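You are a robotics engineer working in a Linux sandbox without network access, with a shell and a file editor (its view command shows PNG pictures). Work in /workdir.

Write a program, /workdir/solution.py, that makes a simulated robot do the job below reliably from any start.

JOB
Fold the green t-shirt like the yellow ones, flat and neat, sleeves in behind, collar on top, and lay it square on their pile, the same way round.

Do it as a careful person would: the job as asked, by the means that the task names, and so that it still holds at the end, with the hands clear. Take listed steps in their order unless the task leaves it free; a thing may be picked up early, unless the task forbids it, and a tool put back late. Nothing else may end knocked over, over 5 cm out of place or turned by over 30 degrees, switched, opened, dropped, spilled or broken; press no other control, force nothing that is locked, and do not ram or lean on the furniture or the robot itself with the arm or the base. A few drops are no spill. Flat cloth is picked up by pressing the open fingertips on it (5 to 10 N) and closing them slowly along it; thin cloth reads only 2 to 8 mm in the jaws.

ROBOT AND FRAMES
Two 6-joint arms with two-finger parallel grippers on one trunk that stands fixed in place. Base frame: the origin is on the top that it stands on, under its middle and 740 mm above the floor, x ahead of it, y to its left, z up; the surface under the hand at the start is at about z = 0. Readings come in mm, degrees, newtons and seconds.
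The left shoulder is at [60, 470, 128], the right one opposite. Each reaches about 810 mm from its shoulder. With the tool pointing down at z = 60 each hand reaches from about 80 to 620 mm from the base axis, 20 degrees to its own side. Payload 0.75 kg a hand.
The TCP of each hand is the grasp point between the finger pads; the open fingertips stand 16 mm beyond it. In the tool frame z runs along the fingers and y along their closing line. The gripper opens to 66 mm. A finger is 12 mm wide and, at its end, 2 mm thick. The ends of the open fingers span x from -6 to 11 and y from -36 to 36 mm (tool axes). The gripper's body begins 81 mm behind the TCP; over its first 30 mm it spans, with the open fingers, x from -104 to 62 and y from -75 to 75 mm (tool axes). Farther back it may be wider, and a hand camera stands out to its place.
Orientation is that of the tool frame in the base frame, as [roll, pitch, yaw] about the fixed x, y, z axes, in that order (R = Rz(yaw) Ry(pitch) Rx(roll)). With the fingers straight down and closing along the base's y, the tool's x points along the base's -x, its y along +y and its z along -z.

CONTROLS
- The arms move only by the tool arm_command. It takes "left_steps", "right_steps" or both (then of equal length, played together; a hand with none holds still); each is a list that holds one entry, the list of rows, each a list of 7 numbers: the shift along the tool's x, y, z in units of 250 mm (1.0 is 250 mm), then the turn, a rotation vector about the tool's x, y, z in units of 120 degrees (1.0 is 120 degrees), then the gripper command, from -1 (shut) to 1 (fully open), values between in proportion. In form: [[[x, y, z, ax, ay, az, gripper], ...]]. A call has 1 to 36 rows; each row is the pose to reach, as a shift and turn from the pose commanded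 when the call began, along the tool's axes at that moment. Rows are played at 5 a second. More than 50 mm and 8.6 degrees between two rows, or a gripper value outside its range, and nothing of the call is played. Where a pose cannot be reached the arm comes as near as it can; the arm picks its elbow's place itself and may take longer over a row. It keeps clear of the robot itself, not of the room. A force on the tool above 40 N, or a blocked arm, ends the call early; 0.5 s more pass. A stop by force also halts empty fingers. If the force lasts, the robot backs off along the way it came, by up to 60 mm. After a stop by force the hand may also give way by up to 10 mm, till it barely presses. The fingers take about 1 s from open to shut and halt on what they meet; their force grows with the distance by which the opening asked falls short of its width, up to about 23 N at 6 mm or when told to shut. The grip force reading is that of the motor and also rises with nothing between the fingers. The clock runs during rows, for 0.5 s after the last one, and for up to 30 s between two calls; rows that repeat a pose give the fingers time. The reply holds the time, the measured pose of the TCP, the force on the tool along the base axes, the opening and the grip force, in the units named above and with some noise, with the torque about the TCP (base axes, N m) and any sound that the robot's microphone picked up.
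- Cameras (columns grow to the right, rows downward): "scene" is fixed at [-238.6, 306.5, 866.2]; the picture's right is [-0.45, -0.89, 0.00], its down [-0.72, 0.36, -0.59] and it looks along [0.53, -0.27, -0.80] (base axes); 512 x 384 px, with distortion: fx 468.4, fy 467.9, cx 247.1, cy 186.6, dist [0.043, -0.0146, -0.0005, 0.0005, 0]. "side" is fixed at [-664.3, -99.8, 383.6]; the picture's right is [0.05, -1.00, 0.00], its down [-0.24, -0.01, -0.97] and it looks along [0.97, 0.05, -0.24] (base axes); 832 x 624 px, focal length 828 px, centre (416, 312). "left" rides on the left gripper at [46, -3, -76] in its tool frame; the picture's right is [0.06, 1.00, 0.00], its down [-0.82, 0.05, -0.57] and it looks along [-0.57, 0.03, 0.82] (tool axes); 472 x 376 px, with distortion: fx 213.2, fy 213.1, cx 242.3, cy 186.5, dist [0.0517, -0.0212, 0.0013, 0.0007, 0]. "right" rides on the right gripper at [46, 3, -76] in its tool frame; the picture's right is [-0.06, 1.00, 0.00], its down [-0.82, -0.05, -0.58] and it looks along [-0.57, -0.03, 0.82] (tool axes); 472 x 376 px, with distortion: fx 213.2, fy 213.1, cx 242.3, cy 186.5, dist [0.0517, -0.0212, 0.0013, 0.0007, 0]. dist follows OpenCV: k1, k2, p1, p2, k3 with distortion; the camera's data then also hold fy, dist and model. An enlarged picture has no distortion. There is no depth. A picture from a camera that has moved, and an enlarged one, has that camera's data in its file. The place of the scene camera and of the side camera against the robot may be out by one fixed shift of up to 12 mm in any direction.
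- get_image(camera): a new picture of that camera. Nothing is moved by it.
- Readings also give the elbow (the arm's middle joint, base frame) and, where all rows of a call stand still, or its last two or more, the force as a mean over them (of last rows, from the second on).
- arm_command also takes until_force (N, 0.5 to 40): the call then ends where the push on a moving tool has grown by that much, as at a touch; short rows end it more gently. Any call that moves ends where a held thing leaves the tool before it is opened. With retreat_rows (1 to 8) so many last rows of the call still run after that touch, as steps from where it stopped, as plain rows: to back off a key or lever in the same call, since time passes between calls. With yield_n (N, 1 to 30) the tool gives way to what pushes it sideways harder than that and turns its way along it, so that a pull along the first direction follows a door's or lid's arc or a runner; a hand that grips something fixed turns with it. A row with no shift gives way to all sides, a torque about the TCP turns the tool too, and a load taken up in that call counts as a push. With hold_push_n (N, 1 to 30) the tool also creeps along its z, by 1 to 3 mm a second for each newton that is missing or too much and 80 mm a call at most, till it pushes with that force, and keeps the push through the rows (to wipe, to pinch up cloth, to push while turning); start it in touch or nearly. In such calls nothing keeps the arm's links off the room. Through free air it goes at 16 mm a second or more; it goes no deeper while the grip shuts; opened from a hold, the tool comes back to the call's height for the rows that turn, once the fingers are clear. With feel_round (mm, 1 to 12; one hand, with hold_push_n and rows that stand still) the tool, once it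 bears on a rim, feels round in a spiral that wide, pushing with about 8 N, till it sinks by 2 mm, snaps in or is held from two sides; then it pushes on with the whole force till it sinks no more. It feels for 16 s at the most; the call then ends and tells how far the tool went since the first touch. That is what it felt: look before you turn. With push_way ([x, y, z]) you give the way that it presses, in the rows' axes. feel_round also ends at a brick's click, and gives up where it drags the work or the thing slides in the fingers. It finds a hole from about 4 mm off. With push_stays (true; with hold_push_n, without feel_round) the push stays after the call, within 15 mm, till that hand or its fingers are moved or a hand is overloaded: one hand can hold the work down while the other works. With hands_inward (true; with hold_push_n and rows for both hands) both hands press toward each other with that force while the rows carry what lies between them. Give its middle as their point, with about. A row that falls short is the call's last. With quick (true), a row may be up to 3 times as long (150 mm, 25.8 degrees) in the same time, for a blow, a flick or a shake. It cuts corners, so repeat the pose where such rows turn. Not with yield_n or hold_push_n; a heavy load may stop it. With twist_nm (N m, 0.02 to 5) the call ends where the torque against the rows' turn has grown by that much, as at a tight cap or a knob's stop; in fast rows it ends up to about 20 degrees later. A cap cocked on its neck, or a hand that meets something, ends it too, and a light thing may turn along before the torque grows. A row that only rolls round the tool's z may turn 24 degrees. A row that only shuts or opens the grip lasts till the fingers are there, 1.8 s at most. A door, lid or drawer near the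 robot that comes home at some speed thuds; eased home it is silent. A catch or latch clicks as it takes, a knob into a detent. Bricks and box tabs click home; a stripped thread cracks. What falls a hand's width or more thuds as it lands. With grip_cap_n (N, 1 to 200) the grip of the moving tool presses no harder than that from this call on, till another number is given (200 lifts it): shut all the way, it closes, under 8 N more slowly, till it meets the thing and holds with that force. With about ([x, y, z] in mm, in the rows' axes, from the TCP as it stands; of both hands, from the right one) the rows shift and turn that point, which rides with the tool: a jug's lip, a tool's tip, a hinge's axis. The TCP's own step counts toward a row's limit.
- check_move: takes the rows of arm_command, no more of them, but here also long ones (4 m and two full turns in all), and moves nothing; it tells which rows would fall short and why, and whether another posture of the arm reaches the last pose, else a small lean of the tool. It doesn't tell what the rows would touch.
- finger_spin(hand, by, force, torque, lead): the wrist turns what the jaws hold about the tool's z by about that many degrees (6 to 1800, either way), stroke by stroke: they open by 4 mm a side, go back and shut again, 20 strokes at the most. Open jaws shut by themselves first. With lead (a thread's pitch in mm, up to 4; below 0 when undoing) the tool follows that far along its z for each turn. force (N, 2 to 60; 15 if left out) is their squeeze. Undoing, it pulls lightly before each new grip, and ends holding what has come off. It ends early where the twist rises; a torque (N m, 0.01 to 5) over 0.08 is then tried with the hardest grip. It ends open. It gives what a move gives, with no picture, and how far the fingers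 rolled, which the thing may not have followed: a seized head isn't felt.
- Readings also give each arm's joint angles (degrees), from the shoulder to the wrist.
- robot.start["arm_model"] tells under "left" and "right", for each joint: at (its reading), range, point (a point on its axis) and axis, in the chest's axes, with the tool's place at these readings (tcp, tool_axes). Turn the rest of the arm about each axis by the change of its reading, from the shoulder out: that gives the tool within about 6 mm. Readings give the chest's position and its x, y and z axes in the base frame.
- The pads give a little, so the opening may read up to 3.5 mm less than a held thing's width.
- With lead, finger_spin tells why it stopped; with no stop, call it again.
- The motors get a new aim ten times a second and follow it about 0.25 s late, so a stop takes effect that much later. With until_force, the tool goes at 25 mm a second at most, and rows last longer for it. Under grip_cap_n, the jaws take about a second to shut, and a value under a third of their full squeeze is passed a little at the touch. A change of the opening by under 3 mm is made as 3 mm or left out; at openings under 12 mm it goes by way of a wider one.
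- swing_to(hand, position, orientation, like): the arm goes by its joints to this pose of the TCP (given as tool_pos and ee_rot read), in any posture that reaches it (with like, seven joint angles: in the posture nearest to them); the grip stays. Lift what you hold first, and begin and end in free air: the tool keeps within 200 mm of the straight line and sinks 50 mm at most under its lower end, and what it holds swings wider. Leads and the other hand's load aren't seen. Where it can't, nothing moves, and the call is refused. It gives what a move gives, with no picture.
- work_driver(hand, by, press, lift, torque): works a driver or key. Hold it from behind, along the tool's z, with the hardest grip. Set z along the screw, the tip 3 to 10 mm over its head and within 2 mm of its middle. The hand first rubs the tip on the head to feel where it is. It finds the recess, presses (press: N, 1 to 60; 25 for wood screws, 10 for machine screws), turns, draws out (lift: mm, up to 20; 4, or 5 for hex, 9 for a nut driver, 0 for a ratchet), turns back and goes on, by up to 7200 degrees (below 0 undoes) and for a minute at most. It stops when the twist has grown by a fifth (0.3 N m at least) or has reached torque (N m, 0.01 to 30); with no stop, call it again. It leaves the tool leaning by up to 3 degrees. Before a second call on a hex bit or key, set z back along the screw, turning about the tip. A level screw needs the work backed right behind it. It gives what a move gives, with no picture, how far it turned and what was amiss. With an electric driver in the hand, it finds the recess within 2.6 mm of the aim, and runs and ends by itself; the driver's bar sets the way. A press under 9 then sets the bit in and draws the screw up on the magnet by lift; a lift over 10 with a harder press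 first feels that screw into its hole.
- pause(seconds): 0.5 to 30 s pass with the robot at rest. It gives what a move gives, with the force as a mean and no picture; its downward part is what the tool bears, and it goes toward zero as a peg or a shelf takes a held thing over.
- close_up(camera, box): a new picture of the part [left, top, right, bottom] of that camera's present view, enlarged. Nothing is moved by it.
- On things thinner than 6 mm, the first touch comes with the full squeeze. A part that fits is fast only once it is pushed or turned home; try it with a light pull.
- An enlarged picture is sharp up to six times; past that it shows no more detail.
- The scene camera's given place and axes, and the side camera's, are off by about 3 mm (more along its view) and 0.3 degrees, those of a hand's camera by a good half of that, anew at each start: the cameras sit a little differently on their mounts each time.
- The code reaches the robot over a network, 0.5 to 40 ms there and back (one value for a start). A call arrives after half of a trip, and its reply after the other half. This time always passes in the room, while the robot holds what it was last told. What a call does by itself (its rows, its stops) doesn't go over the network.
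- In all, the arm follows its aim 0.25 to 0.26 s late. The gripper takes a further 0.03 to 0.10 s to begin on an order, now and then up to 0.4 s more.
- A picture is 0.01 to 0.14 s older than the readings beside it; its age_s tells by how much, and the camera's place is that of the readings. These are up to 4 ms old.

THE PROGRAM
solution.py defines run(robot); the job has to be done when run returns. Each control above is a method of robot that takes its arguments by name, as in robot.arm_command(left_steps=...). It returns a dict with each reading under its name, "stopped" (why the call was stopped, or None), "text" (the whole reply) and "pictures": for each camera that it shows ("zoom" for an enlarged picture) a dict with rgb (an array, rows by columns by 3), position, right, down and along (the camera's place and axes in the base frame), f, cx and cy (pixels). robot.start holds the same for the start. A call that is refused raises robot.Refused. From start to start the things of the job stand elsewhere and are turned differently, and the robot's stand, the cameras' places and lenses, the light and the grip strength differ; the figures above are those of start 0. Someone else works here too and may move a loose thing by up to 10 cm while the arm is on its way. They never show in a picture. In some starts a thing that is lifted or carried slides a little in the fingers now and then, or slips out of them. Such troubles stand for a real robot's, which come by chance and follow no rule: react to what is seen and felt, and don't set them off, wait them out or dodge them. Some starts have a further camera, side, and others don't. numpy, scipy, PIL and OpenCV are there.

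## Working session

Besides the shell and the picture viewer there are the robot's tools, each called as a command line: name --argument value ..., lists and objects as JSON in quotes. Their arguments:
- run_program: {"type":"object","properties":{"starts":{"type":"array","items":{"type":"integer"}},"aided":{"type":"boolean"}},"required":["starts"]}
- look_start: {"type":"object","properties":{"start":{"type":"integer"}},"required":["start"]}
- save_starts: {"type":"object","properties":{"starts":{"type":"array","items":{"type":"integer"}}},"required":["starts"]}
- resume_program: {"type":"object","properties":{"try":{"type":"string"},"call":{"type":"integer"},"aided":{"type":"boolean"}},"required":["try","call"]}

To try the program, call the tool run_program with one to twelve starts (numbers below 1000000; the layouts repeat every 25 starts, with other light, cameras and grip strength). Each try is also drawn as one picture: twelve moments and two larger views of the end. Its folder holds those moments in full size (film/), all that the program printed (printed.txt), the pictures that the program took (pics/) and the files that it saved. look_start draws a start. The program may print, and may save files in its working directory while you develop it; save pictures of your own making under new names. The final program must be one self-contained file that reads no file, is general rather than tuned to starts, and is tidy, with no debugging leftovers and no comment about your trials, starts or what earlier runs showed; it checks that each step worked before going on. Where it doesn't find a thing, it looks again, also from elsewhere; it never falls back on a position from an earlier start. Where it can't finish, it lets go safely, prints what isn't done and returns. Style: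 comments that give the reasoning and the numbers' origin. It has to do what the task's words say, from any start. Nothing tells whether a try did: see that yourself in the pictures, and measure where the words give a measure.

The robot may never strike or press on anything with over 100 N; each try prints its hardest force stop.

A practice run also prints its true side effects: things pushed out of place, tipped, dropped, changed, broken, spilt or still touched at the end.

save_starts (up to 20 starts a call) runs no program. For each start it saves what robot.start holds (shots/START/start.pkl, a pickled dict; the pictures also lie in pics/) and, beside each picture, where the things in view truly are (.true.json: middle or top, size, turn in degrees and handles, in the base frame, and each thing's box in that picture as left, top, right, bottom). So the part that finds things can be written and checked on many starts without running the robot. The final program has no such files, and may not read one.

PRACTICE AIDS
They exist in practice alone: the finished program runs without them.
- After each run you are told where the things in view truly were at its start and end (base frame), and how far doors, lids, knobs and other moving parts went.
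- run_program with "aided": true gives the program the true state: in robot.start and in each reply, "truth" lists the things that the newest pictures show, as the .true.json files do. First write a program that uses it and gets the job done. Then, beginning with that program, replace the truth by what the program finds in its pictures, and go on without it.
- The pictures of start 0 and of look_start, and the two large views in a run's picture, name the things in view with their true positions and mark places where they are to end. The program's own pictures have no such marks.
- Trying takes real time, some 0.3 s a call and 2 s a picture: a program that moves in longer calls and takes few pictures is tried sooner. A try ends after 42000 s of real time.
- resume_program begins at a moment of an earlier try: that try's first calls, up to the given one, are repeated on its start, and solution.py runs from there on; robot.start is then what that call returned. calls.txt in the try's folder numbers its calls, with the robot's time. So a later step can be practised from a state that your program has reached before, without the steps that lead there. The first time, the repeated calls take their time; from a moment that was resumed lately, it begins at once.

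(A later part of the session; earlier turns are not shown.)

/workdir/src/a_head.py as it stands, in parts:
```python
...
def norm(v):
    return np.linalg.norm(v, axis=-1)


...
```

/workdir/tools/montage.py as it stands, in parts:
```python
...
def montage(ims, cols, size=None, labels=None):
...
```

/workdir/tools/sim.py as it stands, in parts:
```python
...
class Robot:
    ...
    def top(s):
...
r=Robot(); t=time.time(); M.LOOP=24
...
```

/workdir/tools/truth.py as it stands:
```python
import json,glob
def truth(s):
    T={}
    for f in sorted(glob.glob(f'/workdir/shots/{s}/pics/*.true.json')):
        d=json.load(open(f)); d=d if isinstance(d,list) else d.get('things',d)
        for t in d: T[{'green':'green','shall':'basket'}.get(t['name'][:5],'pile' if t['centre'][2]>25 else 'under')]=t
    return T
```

```bash
cd /workdir; cat src/i_job.py
```

```text
# ------------------------------------------------------------------- the job
# This cloth is limp: whatever lies outside the line between the two hands flops over. So each hold
# lays open what the next one needs, until the hands have the two ends of a side's fold.
HIGH = 545.        # the shirt hangs free from any of its points
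STRETCH = 12.      # friction keeps two hands about this much closer than they are told to be
DIAGONAL = norm(SLEEVE - HEM * FAR) - 2 * INSET + STRETCH
TAPER = 5.         # the folded strip is this much narrower a side at the hem, which is to be hidden
LOOP = 3.          # cloth that each half of a fold's round takes up
WAD = 15.          # cloth between the fingertips and the crest of the fold that they hold
ROUND = 3.         # the pile's rounded edges reach this far beyond the outline of its top
TURNING = 150.
LEAD = 85.
CLOSING = 90.
PEEL = 0.


class Folder(Skills):
    """The steps of the job. Each ends in a state that it has checked, or raises Setback."""

    def take_corner(self):
        """Pinch the corner that sticks out farthest; gives the hand that has it."""
        mask = self.survey()
        outline, middle = outline_of(mask), spots(mask).mean(0)
        within = {h: self.room.access(h, outline) > -10 for h in HANDS}
        out = norm(outline - middle) * (within[L] | within[R])
        if not out.any():
            raise Setback('the shirt is out of reach')
        hand, corner = L if within[L][out.argmax()] else R, outline[out.argmax()]
        self.pinch({hand: corner_toward(heading(corner - middle), corner, 25)})
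        return hand

    def trail(self, hand):
        """Let the shirt hang from one hand, then draw its lowest end out on the table."""
        lie = self.room.place(np.array([(-40, -70), (220, -70), (220, 70), (-40, 70)]),
                              [(hand, (0, 0), 590), (OTHER[hand], (0, 0), REACH), (hand, (330, 0), REACH)],
                              SIDE[hand] * np.arange(90, 151, 15))
        tip = self.arms.pose[hand].tip
        self.guide({hand: at(tip, 130)}, {hand: np.maximum(tip, (170, -np.inf, 330))},
                   {hand: at(lie.world((-20, 0)), HIGH)}, step=48)
        self.guide({hand: at(lie.world((330, 0)), 260)}, step=35)
        return lie

    def take_far_corners(self, hand):
        """From a hold with one hand to two far-apart corners in both.

        Wherever a shirt is held, a corner hangs lowest; from a corner, it is an opposite one.
        """
        for _ in range(3):
            lie = self.trail(hand)
            self.survey()
            # To the scene camera, the part that still hangs would seem to lie beyond the lowest end.
            self.views = [view for view in self.views if view.camera in HANDS]
            self.pinch({OTHER[hand]: corner_toward(lie.turn + 180, lie.origin, 220)})
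            # A dragged cloth that rises to a hand is longer than its span by 0.7 of that rise.
            held = self.arms.pose[hand].tip
            if norm((held - self.arms.pose[OTHER[hand]].tip)[:2]) + .7 * held[2] > DIAGONAL - 60:
                return
            self.guide({hand: at(held, 60)})
            self.release(hand)
            self.rest(hand)
            hand = OTHER[hand]
        raise Setback('no two corners of the shirt were found')

    def lay(self, ends):
        """Let the shirt hang between the hands, and lay it down moving away from the robot.

        It hangs up to 330 mm deep. The hands go a little farther than that, so it is dragged smooth.
        """
        back = unit(heading(ends[L] - ends[R]) + 90)
        self.carry({h: at(ends[h] + 410 * back, 385) for h in HANDS})
        self.guide({h: at(ends[h], 15) for h in HANDS}, step=35)

    def lay_diagonal(self):
        half = np.array([(10, 250), (-230, 170), (-330, 130)])
        ends = {h: np.array([0, SIDE[h] * DIAGONAL / 2]) for h in HANDS}
        visits = [(h, ends[h], LONG_REACH) for h in HANDS] + [(L, (-220, 90), REACH), (R, (-320, -140), REACH)]
        lie = self.room.place(np.vstack([half, half[::-1] * FAR]), visits, range(-30, 31, 5),
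                              [ends[h] - (410, 0) for h in HANDS])
        self.lay({h: lie.world(ends[h]) for h in HANDS})
        return lie

    def tell_lay(self, lie):
        """What lies open in front of the held line: a shoulder (its sleeve left or right), or the hem."""
        mask = self.survey()
        # The diagonal runs 50 degrees off the shirt's axis.
        kinds = {R: (SHOULDER_RIM, 140), L: (SHOULDER_RIM[::-1] * FAR, -140), 'hem': (HEM_RIM, 0)}
        found = {kind: recognise(mask, rim, lie.turn + turn + np.arange(-20, 21, 5))
                 for kind, (rim, turn) in kinds.items()}
        kind = min(found, key=lambda k: found[k][1])
        return kind if found[kind][1] < FITS else None, found[kind][0]

    def take_side(self):
        """From far corners to one side: the collar's tip in the left hand, the hem's corner in the right."""
        for _ in range(4):
            lie = self.lay_diagonal()
            self.release(L)
            kind, shirt = self.tell_lay(lie)
            if kind == R:      # the right hand has the hem's corner under this sleeve
                return self.pinch({L: point_on(SHOULDER_RIM, shirt, below_shoulder(62))})
            if kind == L:      # the right hand has the other sleeve; held by both, the hem lies open
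                self.pinch({L: corner_toward(shirt.turn - 80, shirt.world(SLEEVE * FAR), 35)})
            elif kind == 'hem':
                self.release(R)
                self.rest(R)
                self.pinch({L: corner_toward(lie.turn + 80, lie.world((0, DIAGONAL / 2)), 80),
                            R: corner_toward(shirt.turn - 135, shirt.world(HEM * FAR), 40)})
            else:
                self.take_far_corners(R)
        raise Setback('the corners of the shirt could not be told apart')

    def lay_side(self):
        """Lay the shirt down by one side, which turns it over and leaves the near side flat."""
        ends = {L: below_shoulder(62) * FAR + (STRETCH, 0), R: (HEM + INSET * unit(-45)) * FAR}
        outline = np.array([HEM * FAR, HEM, ARMPIT, CUFF, SLEEVE, SEAM, COLLAR_TIP, COLLAR_TIP * FAR])
        visits = [(h, ends[h], LONG_REACH) for h in HANDS] + [(L, (390, 97), REACH), (R, (10, 97), REACH)]
        back = unit(heading(ends[L] - ends[R]) + 90)
        lie = self.room.place(outline, visits, range(70, 131, 5), [ends[h] + 410 * back for h in HANDS])
        self.lay({h: lie.world(ends[h]) for h in HANDS})
        self.release(*HANDS)
        return lie

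    def find_ends(self, lie):
        """The shirt's lie as told by the near corner of its hem, and as told by its neck."""
        mask = self.survey()
        (hem, hem_miss), (neck, neck_miss) = (recognise(mask, rim, lie.turn + np.arange(-20, 21, 5))
                                              for rim in (CORNER_RIM, NECK_RIM))
        self.views += self.look_at(L, neck.world((380, 0)), 230)
        if max(hem_miss, neck_miss) > FITS or norm(hem.world(COLLAR_TIP) - neck.world(COLLAR_TIP)) > 90:
            raise Setback('the shirt does not lie flat')
        return hem, neck

    def front_up(self, neck):
        return True

    def spread(self):
        """End with the shirt on its back and its near side flat."""
        for _ in range(3):
            hem, neck = self.find_ends(self.lay_side())
            if self.front_up(neck):
                return hem, neck
            self.pinch({L: point_on(NECK_RIM, neck, below_shoulder(62)),
                        R: point_on(CORNER_RIM, hem, HEM + INSET * unit(-45), -45)})
        raise Setback('the shirt would not lie on its back')

    def fold_sides(self, hem, neck):
        """Fold both sides in behind, in one move.

        Lifted by the line of its near fold, the shirt hangs with that side behind it. The other side
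        is laid down first, moving away; then the hands turn back and lay the middle on top of it.
        """
        width = self.room.pile.width + 2 * ROUND
        edge = {L: width / 2, R: width / 2 - TAPER}
        held = {L: below_shoulder(edge[L] + LOOP), R: np.array([INSET, edge[R] + LOOP])}
        self.pinch({L: point_on(NECK_RIM, neck, held[L]), R: point_on(CORNER_RIM, hem, held[R])})
        # Where the fingertips would end if they went on to lay the shirt down whole.
        whole = {h: WAD - 3 * edge[h] - 2 * LOOP for h in HANDS}
        path = [({h: whole[h] + 420 for h in HANDS}, 375), ({h: whole[h] + LEAD for h in HANDS}, TURNING),
                ({h: -.75 * edge[h] for h in HANDS}, 145), ({h: .15 * edge[h] for h in HANDS}, 50),
                ({h: edge[h] - WAD for h in HANDS}, 14)]
        path = [({h: (held[h][0] + SIDE[h] * STRETCH / 2, b[h]) for h in HANDS}, z) for b, z in path]
        outline = np.array([(-10, -130), (-10, 100), (200, 100), (SLEEVE[0], 150), (430, 100), (430, -130)])
        visits = [(h, path[n][0][h], LONG_REACH + 30) for h in HANDS for n in (1, -1)]
        visits += [(h, (200, SIDE[h] * 80), REACH) for h in HANDS]
        lie = self.room.place(outline, visits, range(25, 81, 5), list(path[0][0].values()))
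        stations = [{h: at(lie.world(points[h]), z) for h in HANDS} for points, z in path]
        self.carry(stations[0])
        self.guide(stations[1], step=32)
        self.guide(*stations[2:], step=28)
        self.release(*HANDS)
        return lie

    def find_strip(self, lie):
        """The folded strip's lie, by its edges and the tips of its collar."""
        mask = self.survey()
        stations = np.arange(30., 380, 10)
        low, high = edges(mask, lie, stations)
        slope, offset = np.polyfit(stations, (low + high) / 2, 1)
        lie = Lie(lie.world((0, offset)), lie.turn + np.degrees(np.arctan(slope)))
        cloth = lie.own(spots(mask))
        collar = cloth[abs(cloth[:, 1]) < 70, 0].max()
        return Lie(lie.world((collar - COLLAR_TIP[0], 0)), lie.turn)

    def find_pile(self):
        """Look at the pile again from above: it may have been moved."""
        pile = self.room.pile
        views = [view for end in (-1, 1)
                 for view in self.look_at(R, pile.middle + end * 50 * unit(azimuth(R, pile.middle)), 400)]
        self.rest(R)
        return views + self.pictures('scene')

    def stack(self, lie):
        """Lift the strip by the line of its last fold, and lay both halves on the pile, collar on top."""
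        pile = self.room.pile = Pile(self.find_pile(), self.room.pile)
        self.room.update([])
        length = pile.length + 2 * ROUND
        fold = COLLAR_TIP[0] - length - LOOP

        def by_edge(hand):
            def find(mask):
                edge = np.median(edges(mask, lie, fold + np.arange(-30, 31, 10))[hand == L])
                return lie.world((fold, edge - SIDE[hand] * (INSET + 3))), lie.turn + CLOSING
            return find

        self.pinch({h: by_edge(h) for h in HANDS})
        taken = {h: self.arms.pose[h].tip for h in HANDS}
        on_pile, apart = Lie(pile.middle, pile.heading), norm(taken[L] - taken[R]) + STRETCH / 2

        def over(ahead, height):
            return {h: at(on_pile.world((ahead, SIDE[h] * apart / 2)), pile.top + height) for h in HANDS}

        self.guide({h: at(taken[h][:2] + PEEL * unit(lie.turn), length + 25) for h in HANDS}, step=30)
        self.carry(over(length / 2 + 55, length + 25))
        self.guide(over(WAD + 30 - length / 2, 32), over(WAD - length / 2, 24), step=26)
        self.release(*HANDS)

    def inspect(self):
        self.survey()
        self.views += self.find_pile()

    def let_go(self):
        """Put whatever is held down on the free table, and take the hands away."""
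        arms = self.arms
        shut = [h for h in HANDS if arms.pose[h].opening == 0]
        lifted = [h for h in shut if arms.holds(h) and arms.pose[h].tip[2] > 110]
        with contextlib.suppress(Setback):
            if len(lifted) == 2:
                self.guide({h: at(arms.pose[h].tip, 80) for h in HANDS})
                lifted = []
        with contextlib.suppress(Setback):
            self.release(*(h for h in shut if h not in lifted[:1]))
        with contextlib.suppress(Setback):
            self.rest(*self.free_hands())
        for hand in lifted[:1]:
            with contextlib.suppress(Setback):
                spot = self.room.place(np.array([(-150, -150), (150, -150), (150, 150), (-150, 150)]),
                                       [(h, (0, 0), 580) for h in HANDS], [0]).origin
                self.guide({hand: at(spot, 400)}, {hand: at(spot, 70)})
            with contextlib.suppress(Setback):
                self.release(hand)
                self.rest(hand)


def run(robot):
    folder = Folder(robot)
    folder.get_bearings()
    for attempt in range(ATTEMPTS):
        try:
            folder.take_far_corners(folder.take_corner())
            folder.take_side()
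            folder.stack(folder.find_strip(folder.fold_sides(*folder.spread())))
            folder.inspect()
            return
        except Setback as setback:
            print(f'Setback: {setback}')
            folder.let_go()


ATTEMPTS = 2
```

```bash
cd /workdir; cat tools/sim.py dev/hooks.py
```

```text
"""Cheap stand-in world (one-layer cloth, no self-contact, ideal arms) for logic tests: sim.py START [seed]"""
import sys, os, pickle, time, importlib.util, shutil, numpy as np, cv2
sys.path.insert(0,'/workdir/tools')
from truth import truth
from scipy.spatial import Delaunay
from scipy import sparse
from scipy.spatial.transform import Rotation as Rot
S=int(sys.argv[1]); SEED=int(sys.argv[2]) if len(sys.argv)>2 else 0
d=f'/tmp/sim/{SEED}_start{S}'; shutil.rmtree(d,ignore_errors=True); os.makedirs(d); os.chdir(d)
sp=importlib.util.spec_from_file_location('sol','/workdir/solution.py');M=importlib.util.module_from_spec(sp);sp.loader.exec_module(M)
M.calibrate=lambda views,wall:({v.camera:np.zeros(12 if v.camera in M.HANDS else 6) for v in views},999)
rng=np.random.default_rng(SEED+S*100); T=truth(S); TP=T.get('pile') or dict(centre=[58,-198],yaw=-68)
PC,PH=np.array(TP['centre'][:2],float),TP['yaw']+90; BK=np.array(T['basket']['centre'][:2]); FARX=BK[0]+180; MU=float(os.environ.get('MU',.5))
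class Cloth:
    def __init__(s):
        H=np.array([M.HEM,M.ARMPIT,M.CUFF,M.SLEEVE,M.SEAM,M.COLLAR_TIP,M.NAPE]); out=np.vstack([H,(H*[1,-1])[::-1]]); rim=M.along(np.vstack([out,out[:1]]),19); c=np.float32(out)
        g=np.array([(i*16.5,(j+.5*(i%2))*19) for i in range(32) for j in range(-16,17)]); g=g[[cv2.pointPolygonTest(c,tuple(map(float,p)),True)>9 for p in g]]
        P=s.P=np.vstack([rim,g]); t=Delaunay(P).simplices; ar=lambda t:((P[t[:,1]]-P[t[:,0]])*(P[t[:,2]]-P[t[:,0]])[:,::-1]*[1,-1]).sum(1)/2
        t=t[[cv2.pointPolygonTest(c,tuple(map(float,p)),True)>1 for p in P[t].mean(1)]]; s.tri=t; A=abs(ar(t)); n=len(P); E={}
        for k,(a,b,c_) in enumerate(t):
            for i,j,o in((a,b,c_),(b,c_,a),(c_,a,b)): E.setdefault((min(i,j),max(i,j)),[]).append((o,k))
        e=np.array(list(E)); s.D=sparse.csr_matrix((np.tile([1.,-1],len(e)),(np.repeat(np.arange(len(e)),2),e.ravel())),(len(e),n)); s.DT=s.D.T.tocsr(); s.L=np.linalg.norm(s.D@P,axis=1)
        K=sparse.lil_matrix((n,n))
        for (i,j),os_ in E.items():
            if len(os_)==2:
                idx=[i,j,os_[0][0],os_[1][0]]; w=np.linalg.svd(np.c_[P[idx],np.ones(4)].T)[2][-1]; w=w/abs(w[2])*s.L[0]/(2*A[os_[0][1]]/np.linalg.norm(P[i]-P[j]))/s.L[0]
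                K[np.ix_(idx,idx)]+=np.outer(w,w)*((P[i]-P[j])**2).sum()/(A[os_[0][1]]+A[os_[1][1]])*2
        s.K=K.tocsr()*9810*14**3*(A.sum()/n)**-1    # per unit node mass; bending length 20 mm
        s.k=2.2e6; s.x=np.c_[P,np.full(n,2.)]; s.v=0*s.x; s.pins={}; s.calm=0
        s.corner=[int(np.linalg.norm(P-p,axis=1).argmin()) for p in(M.HEM,M.HEM*[1,-1],M.SLEEVE*[1,-1],M.SLEEVE,M.NAPE)]
    def ground(s):
        q=M.placed(s.x[:,:2]-PC,0,-PH); inside=np.minimum(110-abs(q[:,0]),90-abs(q[:,1])); return 2+np.clip(inside*2+20,0,38)
    def run(s,T,a,b):
        if not s.pins and s.calm>2: return
        dt=4e-4; n=int(T/dt); x,v=s.x,s.v; x0=x.copy()
        P=[(i,a[h][0]+loc@a[h][1].T,b[h][0]+loc@b[h][1].T) for h,(i,loc) in s.pins.items()]
        for k in range(n):
            if k%10==0: g=s.ground()
            dd=s.D@x; l=np.sqrt(np.einsum('ij,ij->i',dd,dd))+1e-6; w=s.k*(s.L/l-1); w[w>0]*=.3
            f=s.DT@(dd*w[:,None]-(s.D@v)*100)-s.K@x; f[:,2]-=9810; v+=dt*f; v*=1-dt*3
            push=np.clip((g-x[:,2])/dt,None,150)-v[:,2]; c=push>0
            if c.any():
                vt=v[c,:2]; sp=np.sqrt((vt*vt).sum(1))+1e-9; v[c,:2]=vt*np.maximum(1-MU*push[c]/sp,0)[:,None]; v[c,2]+=push[c]
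            for i,p,q in P: v[i]=(p+(q-p)*(k+1)/n-x[i])/dt*.2
            x+=dt*v
        s.calm=s.calm+1 if abs(x-x0).max()<.5 and not s.pins else 0
class Refused(Exception): pass
class Robot:
    Refused=Refused
    def __init__(s):
        s.st=pickle.load(open(f'/workdir/shots/{S}/start.pkl','rb')); s.t=0; s.w={h:66. for h in M.HANDS}; s.c=c=Cloth(); s.frames=[]
        s.pose={h:(np.array(s.st[h+'_tool_pos']),Rot.from_euler('xyz',s.st[h+'_ee_rot'],degrees=True).as_matrix()) for h in M.HANDS}
        s.mount={h:(s.pose[h][1].T@(s.st['pictures'][h]['position']-s.pose[h][0]),s.pose[h][1].T@np.array([s.st['pictures'][h][k] for k in('right','down','along')]).T) for h in M.HANDS}
        if os.environ.get('KIN') or os.environ.get('FLAT'): c.x[:,:2]+=1000; s.start=s.reading(); s.start['pictures']={k:s.picture(k) for k in('scene','left','right')}; return
        c.x[:,:2]=M.placed((c.P-[220,0])*[1,rng.choice([-1,1])],[1000,1000],rng.uniform(0,360)); i=int(np.linalg.norm(c.P-[rng.uniform(150,260),rng.uniform(-70,70)],axis=1).argmin()); c.pins['x']=([i],np.zeros((1,3))); p=c.x[i].copy(); I=np.eye(3)
        for dz,tt in((420,1.5),(0,1),(-380,1.5)): q=p+[0,0,dz]; c.run(tt,{'x':(p,I)},{'x':(q,I)}); p=q
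        c.pins={}; c.x[:,:2]+=T['green']['centre'][:2]-c.x[:,:2].mean(0); c.run(.3,0,0)
        s.start=s.reading(); s.start['pictures']={k:s.picture(k) for k in('scene','left','right')}
    def reading(s):
        r=dict(time=s.t,stopped=None,text=''); x=s.c.x
        for h in M.HANDS:
            p,R=s.pose[h]; q=M.inverse(h,p,R); q[[0,3,5]]*=-M.SIDE[h]
            r.update({h+'_tool_pos':p.copy(),h+'_ee_rot':Rot.from_matrix(R).as_euler('xyz',degrees=True),h+'_gripper_width':3. if h in s.c.pins else round(s.w[h]),h+'_grip_force':0,h+'_ft_force':[0,0,0],h+'_joint angles':[q[0],q[1],0,*q[2:]]})
        r['truth']=[dict(name='green',centre=x.mean(0),own_corners=x[s.c.corner[:4]].copy(),neck=x[s.c.corner[4]].copy(),top_z=round(x[:,2].max()))]
        return r
    def arm_command(s,**k):
        hs=[h for h in M.HANDS if h+'_steps' in k]; n=len(k[hs[0]+'_steps'][0]); assert 1<=n<=36; p0=dict(s.pose); s.cmd=getattr(s,'cmd',dict(s.pose)); p0=dict(s.cmd)
        for i in range(n):
            a=dict(s.pose); T=.2
            for h in hs:
                r=np.array(k[h+'_steps'][0][i]); p=p0[h][0]+p0[h][1]@r[:3]*250; R=p0[h][1]@Rot.from_rotvec(r[3:6]*120,degrees=True).as_matrix()
                assert np.linalg.norm(p-s.cmd[h][0])<=50 and np.degrees(Rot.from_matrix(R@s.cmd[h][1].T).magnitude())<=8.6 and abs(r[6])<=1
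                s.cmd[h]=(p,R); tip=p+16*R[:,2]; s.pose[h]=(p+[0,0,max(0,3-tip[2])],R); w=(r[6]+1)*33
                if w!=s.w[h] and np.linalg.norm(p-a[h][0])<9: T=.6
                if w==0 and s.w[h]>0:
                    dist=np.linalg.norm((s.c.x-tip)*[1,1,.4],axis=1); idx=np.argsort(dist)[:4]; idx=idx[dist[idx]<15]
                    if len(idx): s.c.pins[h]=(idx,(s.c.x[idx]-s.pose[h][0])@R*[.7,.5,0]+[0,0,14])
                if w>0: s.c.pins.pop(h,None)
                s.w[h]=w
            s.c.run(T,a,s.pose); s.t+=T
        s.c.run(.5,s.pose,s.pose); s.t+=.5
        if s.c.calm<3: s.frames.append(s.top())
        return s.reading()
    def picture(s,cam):
        pic=dict(s.st['pictures'][cam])
        if cam in M.HANDS:
            p,R=s.pose[cam]; A=R@s.mount[cam][1]; pic.update(position=p+R@s.mount[cam][0],right=A[:,0],down=A[:,1],along=A[:,2])
        v=M.View(cam,pic,s.reading()); H,W=pic['rgb'].shape[:2]
        if not hasattr(s,'rays'): s.rays={}
        if cam not in s.rays: s.rays[cam]=v.rays(np.mgrid[:H,:W][::-1].reshape(2,-1).T)
        ray=s.rays[cam]@v.axes.T; hit=lambda z:np.where(ray[:,2:]<-1e-3,v.pos[:2]+ray[:,:2]*((z-v.pos[2])/np.minimum(ray[:,2:],-1e-3)),9999)
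        im=np.tile(np.uint8([140,80,60]),(H*W,1)); t=hit(0); im[(t[:,0]<FARX)&(t[:,0]>FARX-770)&(abs(t[:,1])<620)]=(215,160,90)
        for z in(20,45,70): im[(abs(hit(z)-BK)<[120,155]).all(1)]=(200,185,165)
        for z in(10,25,38): q=M.placed(hit(z)-PC,0,-PH); on=(abs(q)<[110,90]).all(1); im[on]=(215,182,80)
        im[on&(abs(np.hypot(q[:,0]-100,q[:,1])-52)<6)]=(180,143,60); im=im.reshape(H,W,3)
        uv=v.pixels(s.c.x)[s.c.tri]
        for tr in uv[(uv>-999).all((1,2))]: cv2.fillConvexPoly(im,np.int32(tr*16),(60,125,75),shift=4)
        im[cv2.erode(1-v.clear,np.ones((9,9),np.uint8))>0]=25; pic['rgb']=im; return pic
    def get_image(s,camera): r=s.reading(); r['pictures']={camera:s.picture(camera)}; return r
    def top(s):
        im=np.full((400,400,3),60,np.uint8); px=lambda p:np.int32((np.array([480,730])-np.asarray(p)[...,1::-1])/2.3)
        cv2.line(im,tuple(px([FARX,500])),tuple(px([FARX,-500])),(0,0,200)); cv2.circle(im,tuple(px([0,0])),20,(0,0,0),-1)
        cv2.fillPoly(im,[px(M.placed([[110,90],[-110,90],[-110,-90],[110,-90]],PC,PH))],(60,180,200)); cv2.rectangle(im,tuple(px(BK-[120,155])),tuple(px(BK+[120,155])),(200,200,200),-1)
        X=s.c.x[s.c.tri]; nz=np.cross(X[:,1]-X[:,0],X[:,2]-X[:,0]); nz=nz[:,2]/np.linalg.norm(nz,axis=1); cnt=np.zeros((400,400),np.uint8)
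        for k in np.argsort(X[...,2].mean(1)): z=X[k,:,2].mean(); cv2.fillConvexPoly(im,px(X[k]),(int(60+z*.35),int(110+60*abs(nz[k])),20) if nz[k]>0 else (int(60+z*.35),int(110+60*abs(nz[k])),140))
        for i,k in enumerate(s.c.corner): cv2.putText(im,'HHSSn'[i],tuple(px(s.c.x[k])+[-4,4]),0,.4,(255,255,255))
        for h in M.HANDS:
            q=M.inverse(h,*s.pose[h])
            for c_,r in zip(*M.body(h,q)): cv2.circle(im,tuple(px(c_)),int(r/2.3),(0,0,0),1)
        cv2.putText(im,f'{s.t:.0f} '+'/'.join(getattr(M,'STACK',[])[-2:]),(3,392),0,.42,(255,255,255)); return im
r=Robot(); t=time.time(); M.LOOP=24
class Done(Exception): pass
def planned(f,fn):
    place=f.room.place; got=[]
    def spy(*a): got.append(place(*a)); raise Done
    f.room.place=spy
    try: fn()
    except Done: pass
    f.room.place=place; return got[0]
def put(lie,P): r.c.x[:,:2]=lie.world(P); r.c.x[:,2]=2; r.c.v*=0; r.c.pins={}
if os.environ.get('FLAT'):
    M.Folder.take_corner=M.Folder.take_side=lambda f:0; M.Folder.take_far_corners=lambda f,h:0; side=M.Folder.lay_side
    def flat(f): M.DEV['folder']=f; lie=planned(f,lambda:side(f)); put(lie,r.c.P); return lie
    M.Folder.lay_side=flat; M.ATTEMPTS=1
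if os.environ.get('KIN'):
    # kinematics only: the cloth jumps to the ideal state after each step
    r.c.run=lambda *a:0; M.ATTEMPTS=1
    def reflect(P,a,b):
        n=M.unit(M.heading(b-a)+90); d=(P-a)@n; return P-2*np.minimum(d,0)[:,None]*n
    def after(name,fn):
        old=getattr(M.Folder,name)
        def new(f,*a): out=old(f,*a); pins=r.c.pins; fn(f,out); r.c.pins=pins; return out
        setattr(M.Folder,name,new)
    q=M.placed(r.c.P-M.SLEEVE,0,-M.heading(M.HEM*[1,-1]-M.SLEEVE)); c3=np.array(T['green']['own_corners'][3][:2]); cc=np.array(T['green']['centre'][:2])
    put(M.Lie(c3,M.heading(cc-c3)),np.c_[np.minimum(q[:,0],215-.25*abs(q[:,1])),q[:,1]*.3])
    after('trail',lambda f,lie:put(lie,np.c_[(510-q[:,0])*.4,q[:,1]*.2]))
    def diag(f,lie):
        P=reflect(r.c.P,M.SLEEVE*[1,-1],M.HEM); P=M.placed(P-M.HEM,0,90-M.heading(M.SLEEVE*[1,-1]-M.HEM))+(0,-255); put(lie,P)
    after('lay_diagonal',diag)
    after('lay_side',lambda f,lie:put(lie,reflect(r.c.P,M.HEM*[1,-1],M.COLLAR_TIP*[1,-1]-(0,12))))
    after('fold_sides',lambda f,lie:put(lie,np.c_[r.c.P[:,0],np.where(abs(r.c.P[:,1])>94,np.sign(r.c.P[:,1])*(188-abs(r.c.P[:,1])),r.c.P[:,1])]))
try: M.run(r)
finally:
    from montage import montage
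    F=[f for i,f in enumerate(r.frames)]
    cv2.imwrite('film.png',montage(F,10,(200,200)) if len(F)>30 else montage(F,6,(330,330))); pickle.dump(F,open('frames.pkl','wb'))
    q=M.placed(r.c.x[:,:2]-PC,0,-PH); print(S,SEED,'robot s',round(r.t),'real',round(time.time()-t),'extent on pile',q.min(0).round(),q.max(0).round(),'neck',q[r.c.corner[4]].round(),'hems',q[r.c.corner[:2]].round().tolist())
# ---- development hooks
import pickle, time, os, re, functools
np.set_printoptions(precision=0, suppress=True, linewidth=250)
LOG = open('log.txt', 'w'); T0 = time.time(); DEV = {'robot': None, 'n': 0, 'truth': None, 'depth': 0, 'folder': None}
_m = re.search(r'start(\d+)', os.getcwd()); START = int(_m.group(1)) if _m else 0
def log(*a): print(*a, file=LOG, flush=True)
def now(): return DEV['folder'].arms.reading['time'] if DEV['folder'] else 0
def note_truth(r):
    for t in r.get('truth') or []:
        if 'green' in t['name']: DEV['truth'] = t
        elif 'yellow' in t['name'] and t['centre'][2] > 25: DEV['pile'] = t
def tstr():
    t = DEV['truth']
    return '' if not t else f"corners {np.round(t['own_corners']).astype(int).tolist()} neck {np.round(t['neck']).astype(int).tolist()} open {t.get('lies_open')} top {t.get('top_z')}"
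class Spy:
    def __init__(s, robot): s.r = robot; s.start = robot.start; s.Refused = robot.Refused; s.calls = 0
    def arm_command(s, **k):
        if time.time() - T0 > CAP: raise TimeUp
        k.update(EXTRA); t = time.time(); r = s.r.arm_command(**k); s.calls += 1
        n = len(next(v for q, v in k.items() if q.endswith('steps'))[0])
        log('  ' * DEV['depth'] + f"#{s.calls} t={r['time']:.1f} rows {n} real {time.time() - t:.0f}", *(f"{h[0]} {np.round(r[h + '_tool_pos'])} w {r[h + '_gripper_width']} g {r[h + '_grip_force']} Fz {r[h + '_ft_force'][2]:.0f}" for h in HANDS if h + '_steps' in k), r['stopped'] or '')
        s.last = k; return r
    def get_image(s, camera):
        r = s.r.get_image(camera=camera); s.calls += 1; note_truth(r); return r
EXTRA = {}; CAP = 8000
class TimeUp(Exception): pass
def dump(tag, **k):
    f = DEV['folder']; DEV['n'] += 1
    pickle.dump(dict(tag=tag, t=now(), truth=DEV['truth'], pile=DEV.get('pile'), views=[dict(vars(v)) for v in f.views], **k), open(f"d{DEV['n']:03d}_{tag}.pkl", 'wb'))
def snap(tag):
    f = DEV['folder']; DEV['n'] += 1
    ims = [f.robot.get_image(camera=c)['pictures'][c]['rgb'] for c in ('scene', 'side') if c in f.robot.start['pictures']]
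    ims = [cv2.resize(i, (i.shape[1] * 624 // i.shape[0], 624)) for i in ims]
    cv2.imwrite(f"s{DEV['n']:03d}_{tag}.jpg", np.hstack(ims)[..., ::-1]); log('  ' * DEV['depth'] + f"SNAP {DEV['n']} {tag}", tstr())
STACK = []
def plain(v):
    if isinstance(v, Lie): return ('lie', v.origin, v.turn)
    if isinstance(v, (tuple, list)): return [plain(x) for x in v]
    if isinstance(v, np.ndarray) and v.size > 12: return v
    return v
def brief(v):
    if isinstance(v, Lie): return f'Lie({np.round(v.origin)},{v.turn:.1f})'
    if isinstance(v, Pose): return f'P({np.round(v.tip)},y{v.yaw:.0f},l{np.round(v.lean)})'
    if isinstance(v, dict): return '{' + ','.join(f'{k}:{brief(x)}' for k, x in v.items()) + '}'
    if isinstance(v, (tuple, list)): return '(' + ','.join(brief(x) for x in v) + ')'
    if isinstance(v, np.ndarray): return str(np.round(v)) if v.size <= 12 else f'area {v.sum() * CELL ** 2:.0f}' if v.dtype == bool else f'abs50/90/max {np.percentile(abs(v), (50, 90, 100))}'
    if isinstance(v, (float, np.floating)): return f'{v:.1f}'
    return 'fn' if callable(v) else type(v).__name__ if isinstance(v, View) else str(v)
STAGES = {'take_far_corners', 'lay_diagonal', 'lay_side', 'fold_sides', 'stack', 'inspect'}
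def save_state(name, args):
    f = DEV['folder']; A = f.arms
    if not hasattr(f, 'robot'): return
    room = dict(vars(f.room)); room['pile'] = dict(vars(f.room.pile))
    pickle.dump(dict(stage=name, t=now(), args=plain(args), errors=f.errors, room=room, views=[dict(vars(v)) for v in f.views], commanded=A.commanded, offsets=A.offsets,
                     pose={h: vars(p) for h, p in A.pose.items()}, reading={k: v for k, v in A.reading.items() if k != 'pictures'}), open(f'state{f.robot.calls:03d}_{name}.pkl', 'wb'))
def trace(cls, name, dumps=False):
    fn = getattr(cls, name)
    @functools.wraps(fn)
    def wrapped(self, *a, **k):
        if isinstance(self, Skills): DEV['folder'] = self
        if name in STAGES: save_state(name, a)
        log('  ' * DEV['depth'] + f'> {name}', brief(a), f't={now():.0f} real={time.time() - T0:.0f}'); DEV['depth'] += 1; STACK.append(name); out = None
        try:
            out = fn(self, *a, **k); return out
        except Setback as e:
            if not getattr(e, 'seen', 0): e.seen = 1; log('  ' * DEV['depth'] + 'SETBACK', e)
            raise
        finally:
            DEV['depth'] -= 1; STACK.pop()
            if out is not None: log('  ' * DEV['depth'] + f'< {name}', brief(out))
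            if dumps: dump(name, out=plain(out), args=[plain(x) for x in a if isinstance(x, (Lie, np.ndarray))], poses={h: vars(p) for h, p in DEV['folder'].arms.pose.items()})
    setattr(cls, name, wrapped)
for _n, _f in list(vars(Folder).items()):
    if callable(_f): trace(Folder, _n, _n in ('tell_lay', 'find_ends', 'find_strip', 'inspect'))
for _n in ('get_bearings', 'pinch', 'nip', 'release', 'guide', 'carry'): trace(Skills, _n, _n in ('get_bearings', 'pinch'))
_move = Arms.move
def _snapping_move(self, *legs, **k):
    try: return _move(self, *legs, **k)
    finally:
        if STACK and STACK[-1] in SNAP_IN or STACK and STACK[-1] == 'nip' and any(self.pose[h].opening == 0 and h in legs[-1] for h in HANDS) and 'step' in legs[-1]: snap([s for s in STACK if s not in ('guide', 'lay', 'pinch')][-1]); log('  ' * DEV['depth'] + 'POSES', brief(self.pose), 'TIPS', *(np.round(self.tip(h)) for h in HANDS))
Arms.move = _snapping_move
SNAP_IN = {'guide', 'release'}
_run = run
def run(robot):
    note_truth(robot.start); variant()
    try: _run(Spy(robot))
    except TimeUp: log('TIME UP')
    snap('end'); f = DEV['folder']; log('PILE', vars(f.room.pile), DEV.get('pile')); log('END', now(), time.time() - T0, DEV['truth'])
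def variant(): pass
```

```bash
cd /workdir; python3 - <<'E'
import re
s=open('tools/sim.py').read()
s=s.replace("nz=nz[:,2]/np.linalg.norm(nz,axis=1)","nz=nz[:,2]/(np.linalg.norm(nz,axis=1)+1e-9)")
s=s.replace("    cv2.imwrite('film.png',montage(F,10,(200,200)) if len(F)>30 else montage(F,6,(330,330))); pickle","    F=F or [r.top()]\n    cv2.imwrite('film.png',montage(F,10,(200,200)) if len(F)>30 else montage(F,6,(330,330))); pickle")
open('tools/sim.py','w').write(s)
E
time KIN=1 OMP_NUM_THREADS=1 python3 tools/sim.py 0 0; cut -c1-220 /tmp/sim/0_start0/log.txt | grep -v '^ *#' | grep -v SNAP | grep -v POSES | head -120
```

```text
Setback: the corners of the shirt could not be told apart
0 0 robot s 187 real 36 extent on pile [220. -12.] [318. 191.] neck [302.  36.] hems [[220.0, 92.0], [256.0, 191.0]]
> get_bearings () t=0 real=1
> take_corner () t=19 real=13
  > pinch ({left:fn}) t=22 real=14
    > nip ({left:P([-52. 201.   0.],y-133,l[-0. -0.])},6.0) t=25 real=15
< take_corner left
> take_far_corners (left) t=30 real=15
  > trail (left) t=30 real=15
    > guide ({left:[-52. 201. 130.]},{left:[170. 201. 330.]},{left:[359.  -2. 545.]}) t=30 real=15
    > guide ({left:[112. 246. 260.]}) t=34 real=16
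  < trail Lie([345.  12.],135.0)
  > pinch ({right:fn}) t=41 real=16
    > nip ({right:P([329.  25.   0.],y138,l[-0.  0.])},6.0) t=44 real=17
> take_side () t=48 real=17
  > lay_diagonal () t=48 real=17
    > lay ({left:[517. 303.],right:[ 473. -188.]}) t=48 real=18
      > carry ({left:[108. 339. 385.],right:[  65. -153.  385.]}) t=48 real=18
        > guide ({left:[102. 258. 234.],right:[311.   5. 135.]},{left:[ 88. 287. 289.],right:[259. -46. 289.]},{left:[ 89. 322. 366.],right:[ 164. -110.  366.]},{left:[108. 339. 385.],right:[  65. -153.  385.]}) t=48 rea
      > guide ({left:[517. 303.  15.],right:[ 473. -188.   15.]}) t=52 real=19
  < lay_diagonal Lie([495.  58.],-5.0)
  > release (left) t=55 real=19
  > tell_lay (Lie([495.  58.],-5.0)) t=57 real=19
  < tell_lay (None,Lie([505. 134.],-6.0))
  > take_far_corners (right) t=61 real=20
    > trail (right) t=61 real=20
      > guide ({right:[ 473. -188.  130.]},{right:[ 473. -188.  330.]},{right:[368.  10. 545.]}) t=61 real=20
      > guide ({right:[ 368. -340.  260.]}) t=65 real=20
    < trail Lie([368. -10.],-90.0)
    > pinch ({left:fn}) t=72 real=21
      > nip ({left:P([369. -29.   0.],y-82,l[ 0. -0.])},6.0) t=75 real=22
  > lay_diagonal () t=80 real=22
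    > lay ({left:[517. 303.],right:[ 473. -188.]}) t=80 real=23
      > carry ({left:[108. 339. 385.],right:[  65. -153.  385.]}) t=80 real=23
        > guide ({left:[343.   8. 135.],right:[ 338. -321.  234.]},{left:[276. 100. 289.],right:[ 263. -275.  289.]},{left:[185. 229. 366.],right:[ 157. -209.  366.]},{left:[108. 339. 385.],right:[  65. -153.  385.]}) t=
      > guide ({left:[517. 303.  15.],right:[ 473. -188.   15.]}) t=83 real=23
  < lay_diagonal Lie([495.  58.],-5.0)
  > release (left) t=87 real=24
  > tell_lay (Lie([495.  58.],-5.0)) t=89 real=24
  < tell_lay (None,Lie([505. 134.],-6.0))
  > take_far_corners (right) t=93 real=25
    > trail (right) t=93 real=25
      > guide ({right:[ 473. -188.  130.]},{right:[ 473. -188.  330.]},{right:[368.  10. 545.]}) t=93 real=25
      > guide ({right:[ 368. -340.  260.]}) t=97 real=25
    < trail Lie([368. -10.],-90.0)
    > pinch ({left:fn}) t=104 real=26
      > nip ({left:P([369. -29.   0.],y-82,l[ 0. -0.])},6.0) t=106 real=26
  > lay_diagonal () t=111 real=27
    > lay ({left:[517. 303.],right:[ 473. -188.]}) t=111 real=28
      > carry ({left:[108. 339. 385.],right:[  65. -153.  385.]}) t=111 real=28
        > guide ({left:[343.   8. 135.],right:[ 338. -321.  234.]},{left:[276. 100. 289.],right:[ 263. -275.  289.]},{left:[185. 229. 366.],right:[ 157. -209.  366.]},{left:[108. 339. 385.],right:[  65. -153.  385.]}) t=
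      > guide ({left:[517. 303.  15.],right:[ 473. -188.   15.]}) t=115 real=28
  < lay_diagonal Lie([495.  58.],-5.0)
  > release (left) t=118 real=28
  > tell_lay (Lie([495.  58.],-5.0)) t=120 real=29
  < tell_lay (None,Lie([505. 134.],-6.0))
  > take_far_corners (right) t=124 real=29
    > trail (right) t=124 real=29
      > guide ({right:[ 473. -188.  130.]},{right:[ 473. -188.  330.]},{right:[368.  10. 545.]}) t=124 real=30
      > guide ({right:[ 368. -340.  260.]}) t=128 real=30
    < trail Lie([368. -10.],-90.0)
    > pinch ({left:fn}) t=135 real=31
      > nip ({left:P([369. -29.   0.],y-82,l[ 0. -0.])},6.0) t=137 real=31
  > lay_diagonal () t=142 real=32
    > lay ({left:[517. 303.],right:[ 473. -188.]}) t=142 real=33
      > carry ({left:[108. 339. 385.],right:[  65. -153.  385.]}) t=142 real=33
        > guide ({left:[343.   8. 135.],right:[ 338. -321.  234.]},{left:[276. 100. 289.],right:[ 263. -275.  289.]},{left:[185. 229. 366.],right:[ 157. -209.  366.]},{left:[108. 339. 385.],right:[  65. -153.  385.]}) t=
      > guide ({left:[517. 303.  15.],right:[ 473. -188.   15.]}) t=146 real=33
  < lay_diagonal Lie([495.  58.],-5.0)
  > release (left) t=150 real=33
  > tell_lay (Lie([495.  58.],-5.0)) t=151 real=33
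  < tell_lay (None,Lie([505. 134.],-6.0))
  > take_far_corners (right) t=155 real=34
    > trail (right) t=155 real=34
      > guide ({right:[ 473. -188.  130.]},{right:[ 473. -188.  330.]},{right:[368.  10. 545.]}) t=155 real=34
      > guide ({right:[ 368. -340.  260.]}) t=159 real=35
    < trail Lie([368. -10.],-90.0)
    > pinch ({left:fn}) t=166 real=35
      > nip ({left:P([369. -29.   0.],y-82,l[ 0. -0.])},6.0) t=169 real=36
  SETBACK the corners of the shirt could not be told apart
> let_go () t=173 real=36
  > release (left) t=173 real=36
  > guide ({right:[218.  72. 400.]},{right:[218.  72.  70.]}) t=178 real=37
  > release (right) t=182 real=37
PILE {'top': np.float64(37.0), 'heading': -1.0809173583984375, 'middle': array([ 105., -197.]), 'length': np.float64(227.1857666074616), 'width': np.float64(182.35445227031283)} None
END 187.09999999999846 37.12113952636719 {'name': 'green', 'centre': array([ 382., -112.,    2.]), 'own_corners': array([[ 329., -109.,    2.],
       [ 368.,  -10.,    2.],
       [ 428.,  -58.,    2.],
       [ 368., -214.,    2.]]), 'neck': array([ 411., -166.,    2.]), 'top_z': 2}
real	0m38.407s
user	0m36.825s
sys	0m1.389s
```

```bash
cd /workdir; sed -i 's/+(0,-255); put(lie,P)/+(0,-255); put(lie,P*[-1,1])/' tools/sim.py; time KIN=1 OMP_NUM_THREADS=1 python3 tools/sim.py 0 0; cut -c1-200 /tmp/sim/0_start0/log.txt | grep -v '^ *#' | grep -v SNAP | grep -v POSES | sed -n 14,80p
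```

```text
0 0 robot s 146 real 33 extent on pile [-27.  92.] [269. 537.] neck [170. 516.] hems [[25.0, 131.0], [85.0, 110.0]]
  > lay_diagonal () t=48 real=18
    > lay ({left:[517. 303.],right:[ 473. -188.]}) t=48 real=19
      > carry ({left:[108. 339. 385.],right:[  65. -153.  385.]}) t=48 real=19
        > guide ({left:[102. 258. 234.],right:[311.   5. 135.]},{left:[ 88. 287. 289.],right:[259. -46. 289.]},{left:[ 89. 322. 366.],right:[ 164. -110.  366.]},{left:[108. 339. 385.],right:[  65. -15
      > guide ({left:[517. 303.  15.],right:[ 473. -188.   15.]}) t=52 real=19
  < lay_diagonal Lie([495.  58.],-5.0)
  > release (left) t=55 real=20
  > tell_lay (Lie([495.  58.],-5.0)) t=57 real=20
  < tell_lay (right,Lie([577. -82.],137.3))
  > pinch ({left:fn}) t=61 real=20
    > nip ({left:P([240. 145.   0.],y-43,l[ 0. -0.])},6.0) t=64 real=21
> spread () t=68 real=21
  > lay_side () t=68 real=21
    > lay ({left:[512. 276.],right:[ 489. -136.]}) t=68 real=22
      > carry ({left:[103. 299. 385.],right:[  79. -113.  385.]}) t=68 real=22
        > guide ({left:[225. 164. 135.],right:[ 436. -185.  135.]},{left:[189. 209. 289.],right:[ 339. -171.  289.]},{left:[141. 262. 366.],right:[ 200. -144.  366.]},{left:[103. 299. 385.],right:[  7
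      > guide ({left:[512. 276.  15.],right:[ 489. -136.   15.]}) t=72 real=23
    > release (left,right) t=76 real=23
  < lay_side Lie([ 345. -108.],75.0)
  > find_ends (Lie([ 345. -108.],75.0)) t=77 real=23
  < find_ends (Lie([ 342. -109.],74.7),Lie([ 347. -107.],75.2))
  > front_up (Lie([ 347. -107.],75.2)) t=84 real=25
  < front_up True
< spread (Lie([ 342. -109.],74.7),Lie([ 347. -107.],75.2))
> fold_sides (Lie([ 342. -109.],74.7),Lie([ 347. -107.],75.2)) t=84 real=25
  > pinch ({left:fn,right:fn}) t=84 real=25
    > nip ({left:P([329. 288.   0.],y-105,l[ 3. 10.]),right:P([239. -65.   0.],y75,l[0. 0.])},6.0) t=87 real=26
  > carry ({left:[198. 319. 375.],right:[ 55. -29. 375.]}) t=92 real=27
    > guide ({left:[316. 291. 131.],right:[221. -62. 131.]},{left:[283. 299. 281.],right:[175. -53. 281.]},{left:[237. 310. 356.],right:[111. -40. 356.]},{left:[198. 319. 375.],right:[ 55. -29. 375.]}
  > guide ({left:[513. 204. 150.],right:[ 370. -144.  150.]}) t=95 real=28
  > guide ({left:[363. 259. 145.],right:[231. -93. 145.]},{left:[283. 288.  50.],right:[155. -65.  50.]},{left:[222. 310.  14.],right:[ 98. -45.  14.]}) t=99 real=28
  > release (left,right) t=102 real=29
< fold_sides Lie([165. -78.],70.0)
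> find_strip (Lie([165. -78.],70.0)) t=104 real=29
< find_strip Lie([165. -77.],70.0)
> stack (Lie([165. -77.],70.0)) t=108 real=30
  > find_pile () t=108 real=30
  < find_pile (View,View,View)
  > pinch ({left:fn,right:fn}) t=114 real=30
    > nip ({left:P([154. 108.   0.],y-20,l[ 9. -3.]),right:P([291.  58.   0.],y-20,l[-19.   7.])},6.0) t=118 real=32
  > guide ({left:[154. 108. 254.],right:[291.  58. 254.]}) t=123 real=32
  > carry ({left:[ 277. -122.  290.],right:[ 277. -273.  290.]}) t=125 real=32
    > guide ({left:[163.  88. 228.],right:[293.  22. 228.]},{left:[189.  36. 218.],right:[294. -67. 218.]},{left:[234. -44. 276.],right:[ 287. -183.  276.]},{left:[ 277. -122.  290.],right:[ 277. -273
  > guide ({left:[  38. -122.   69.],right:[  38. -273.   69.]},{left:[   8. -122.   61.],right:[   8. -273.   61.]}) t=128 real=33
  > release (left,right) t=132 real=33
> inspect () t=134 real=33
  > find_pile () t=140 real=34
  < find_pile (View,View,View)
PILE {'top': np.float64(37.0), 'heading': 0.0, 'middle': array([ 108., -198.]), 'length': np.float64(222.5), 'width': np.float64(182.5)} None
END 145.9000000000001 34.71811628341675 {'name': 'green', 'centre': array([238., 123.,   2.]), 'own_corners': array([[135., -67.,   2.],
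       [195., -88.,   2.],
       [216., 236.,   2.],
       [327., 196.,   2.]]), 'neck': array([287., 316.,   2.]), 'top_z': 2}
real	0m35.561s
user	0m34.990s
sys	0m0.936s
```

```bash
cd /workdir; ls shots | tr '\n' ' '; cat > tools/kin_all.sh <<'E'
#!/bin/bash
seq 0 24 | xargs -P 2 -I{} sh -c 'KIN=1 OMP_NUM_THREADS=1 python3 tools/sim.py {} 0 2>&1 | grep -v "^{} 0 robot" | tail -3 | sed "s/^/{}: /"'
E
chmod +x tools/kin_all.sh; time tools/kin_all.sh
```

```text
0 1 10 11 12 13 14 15 16 17 18 19 2 20 21 22 23 24 25 26 27 28 29 3 30 31 4 5 6 7 8 9 4: Setback: the way of a hand is not free
5: Setback: the way of a hand is not free
12: Setback: the shirt does not lie flat
13: Setback: the shirt does not lie flat
16: Setback: the shirt does not lie flat
24: Setback: the shirt does not lie flat
real	7m15.188s
user	13m23.218s
sys	0m23.591s
```

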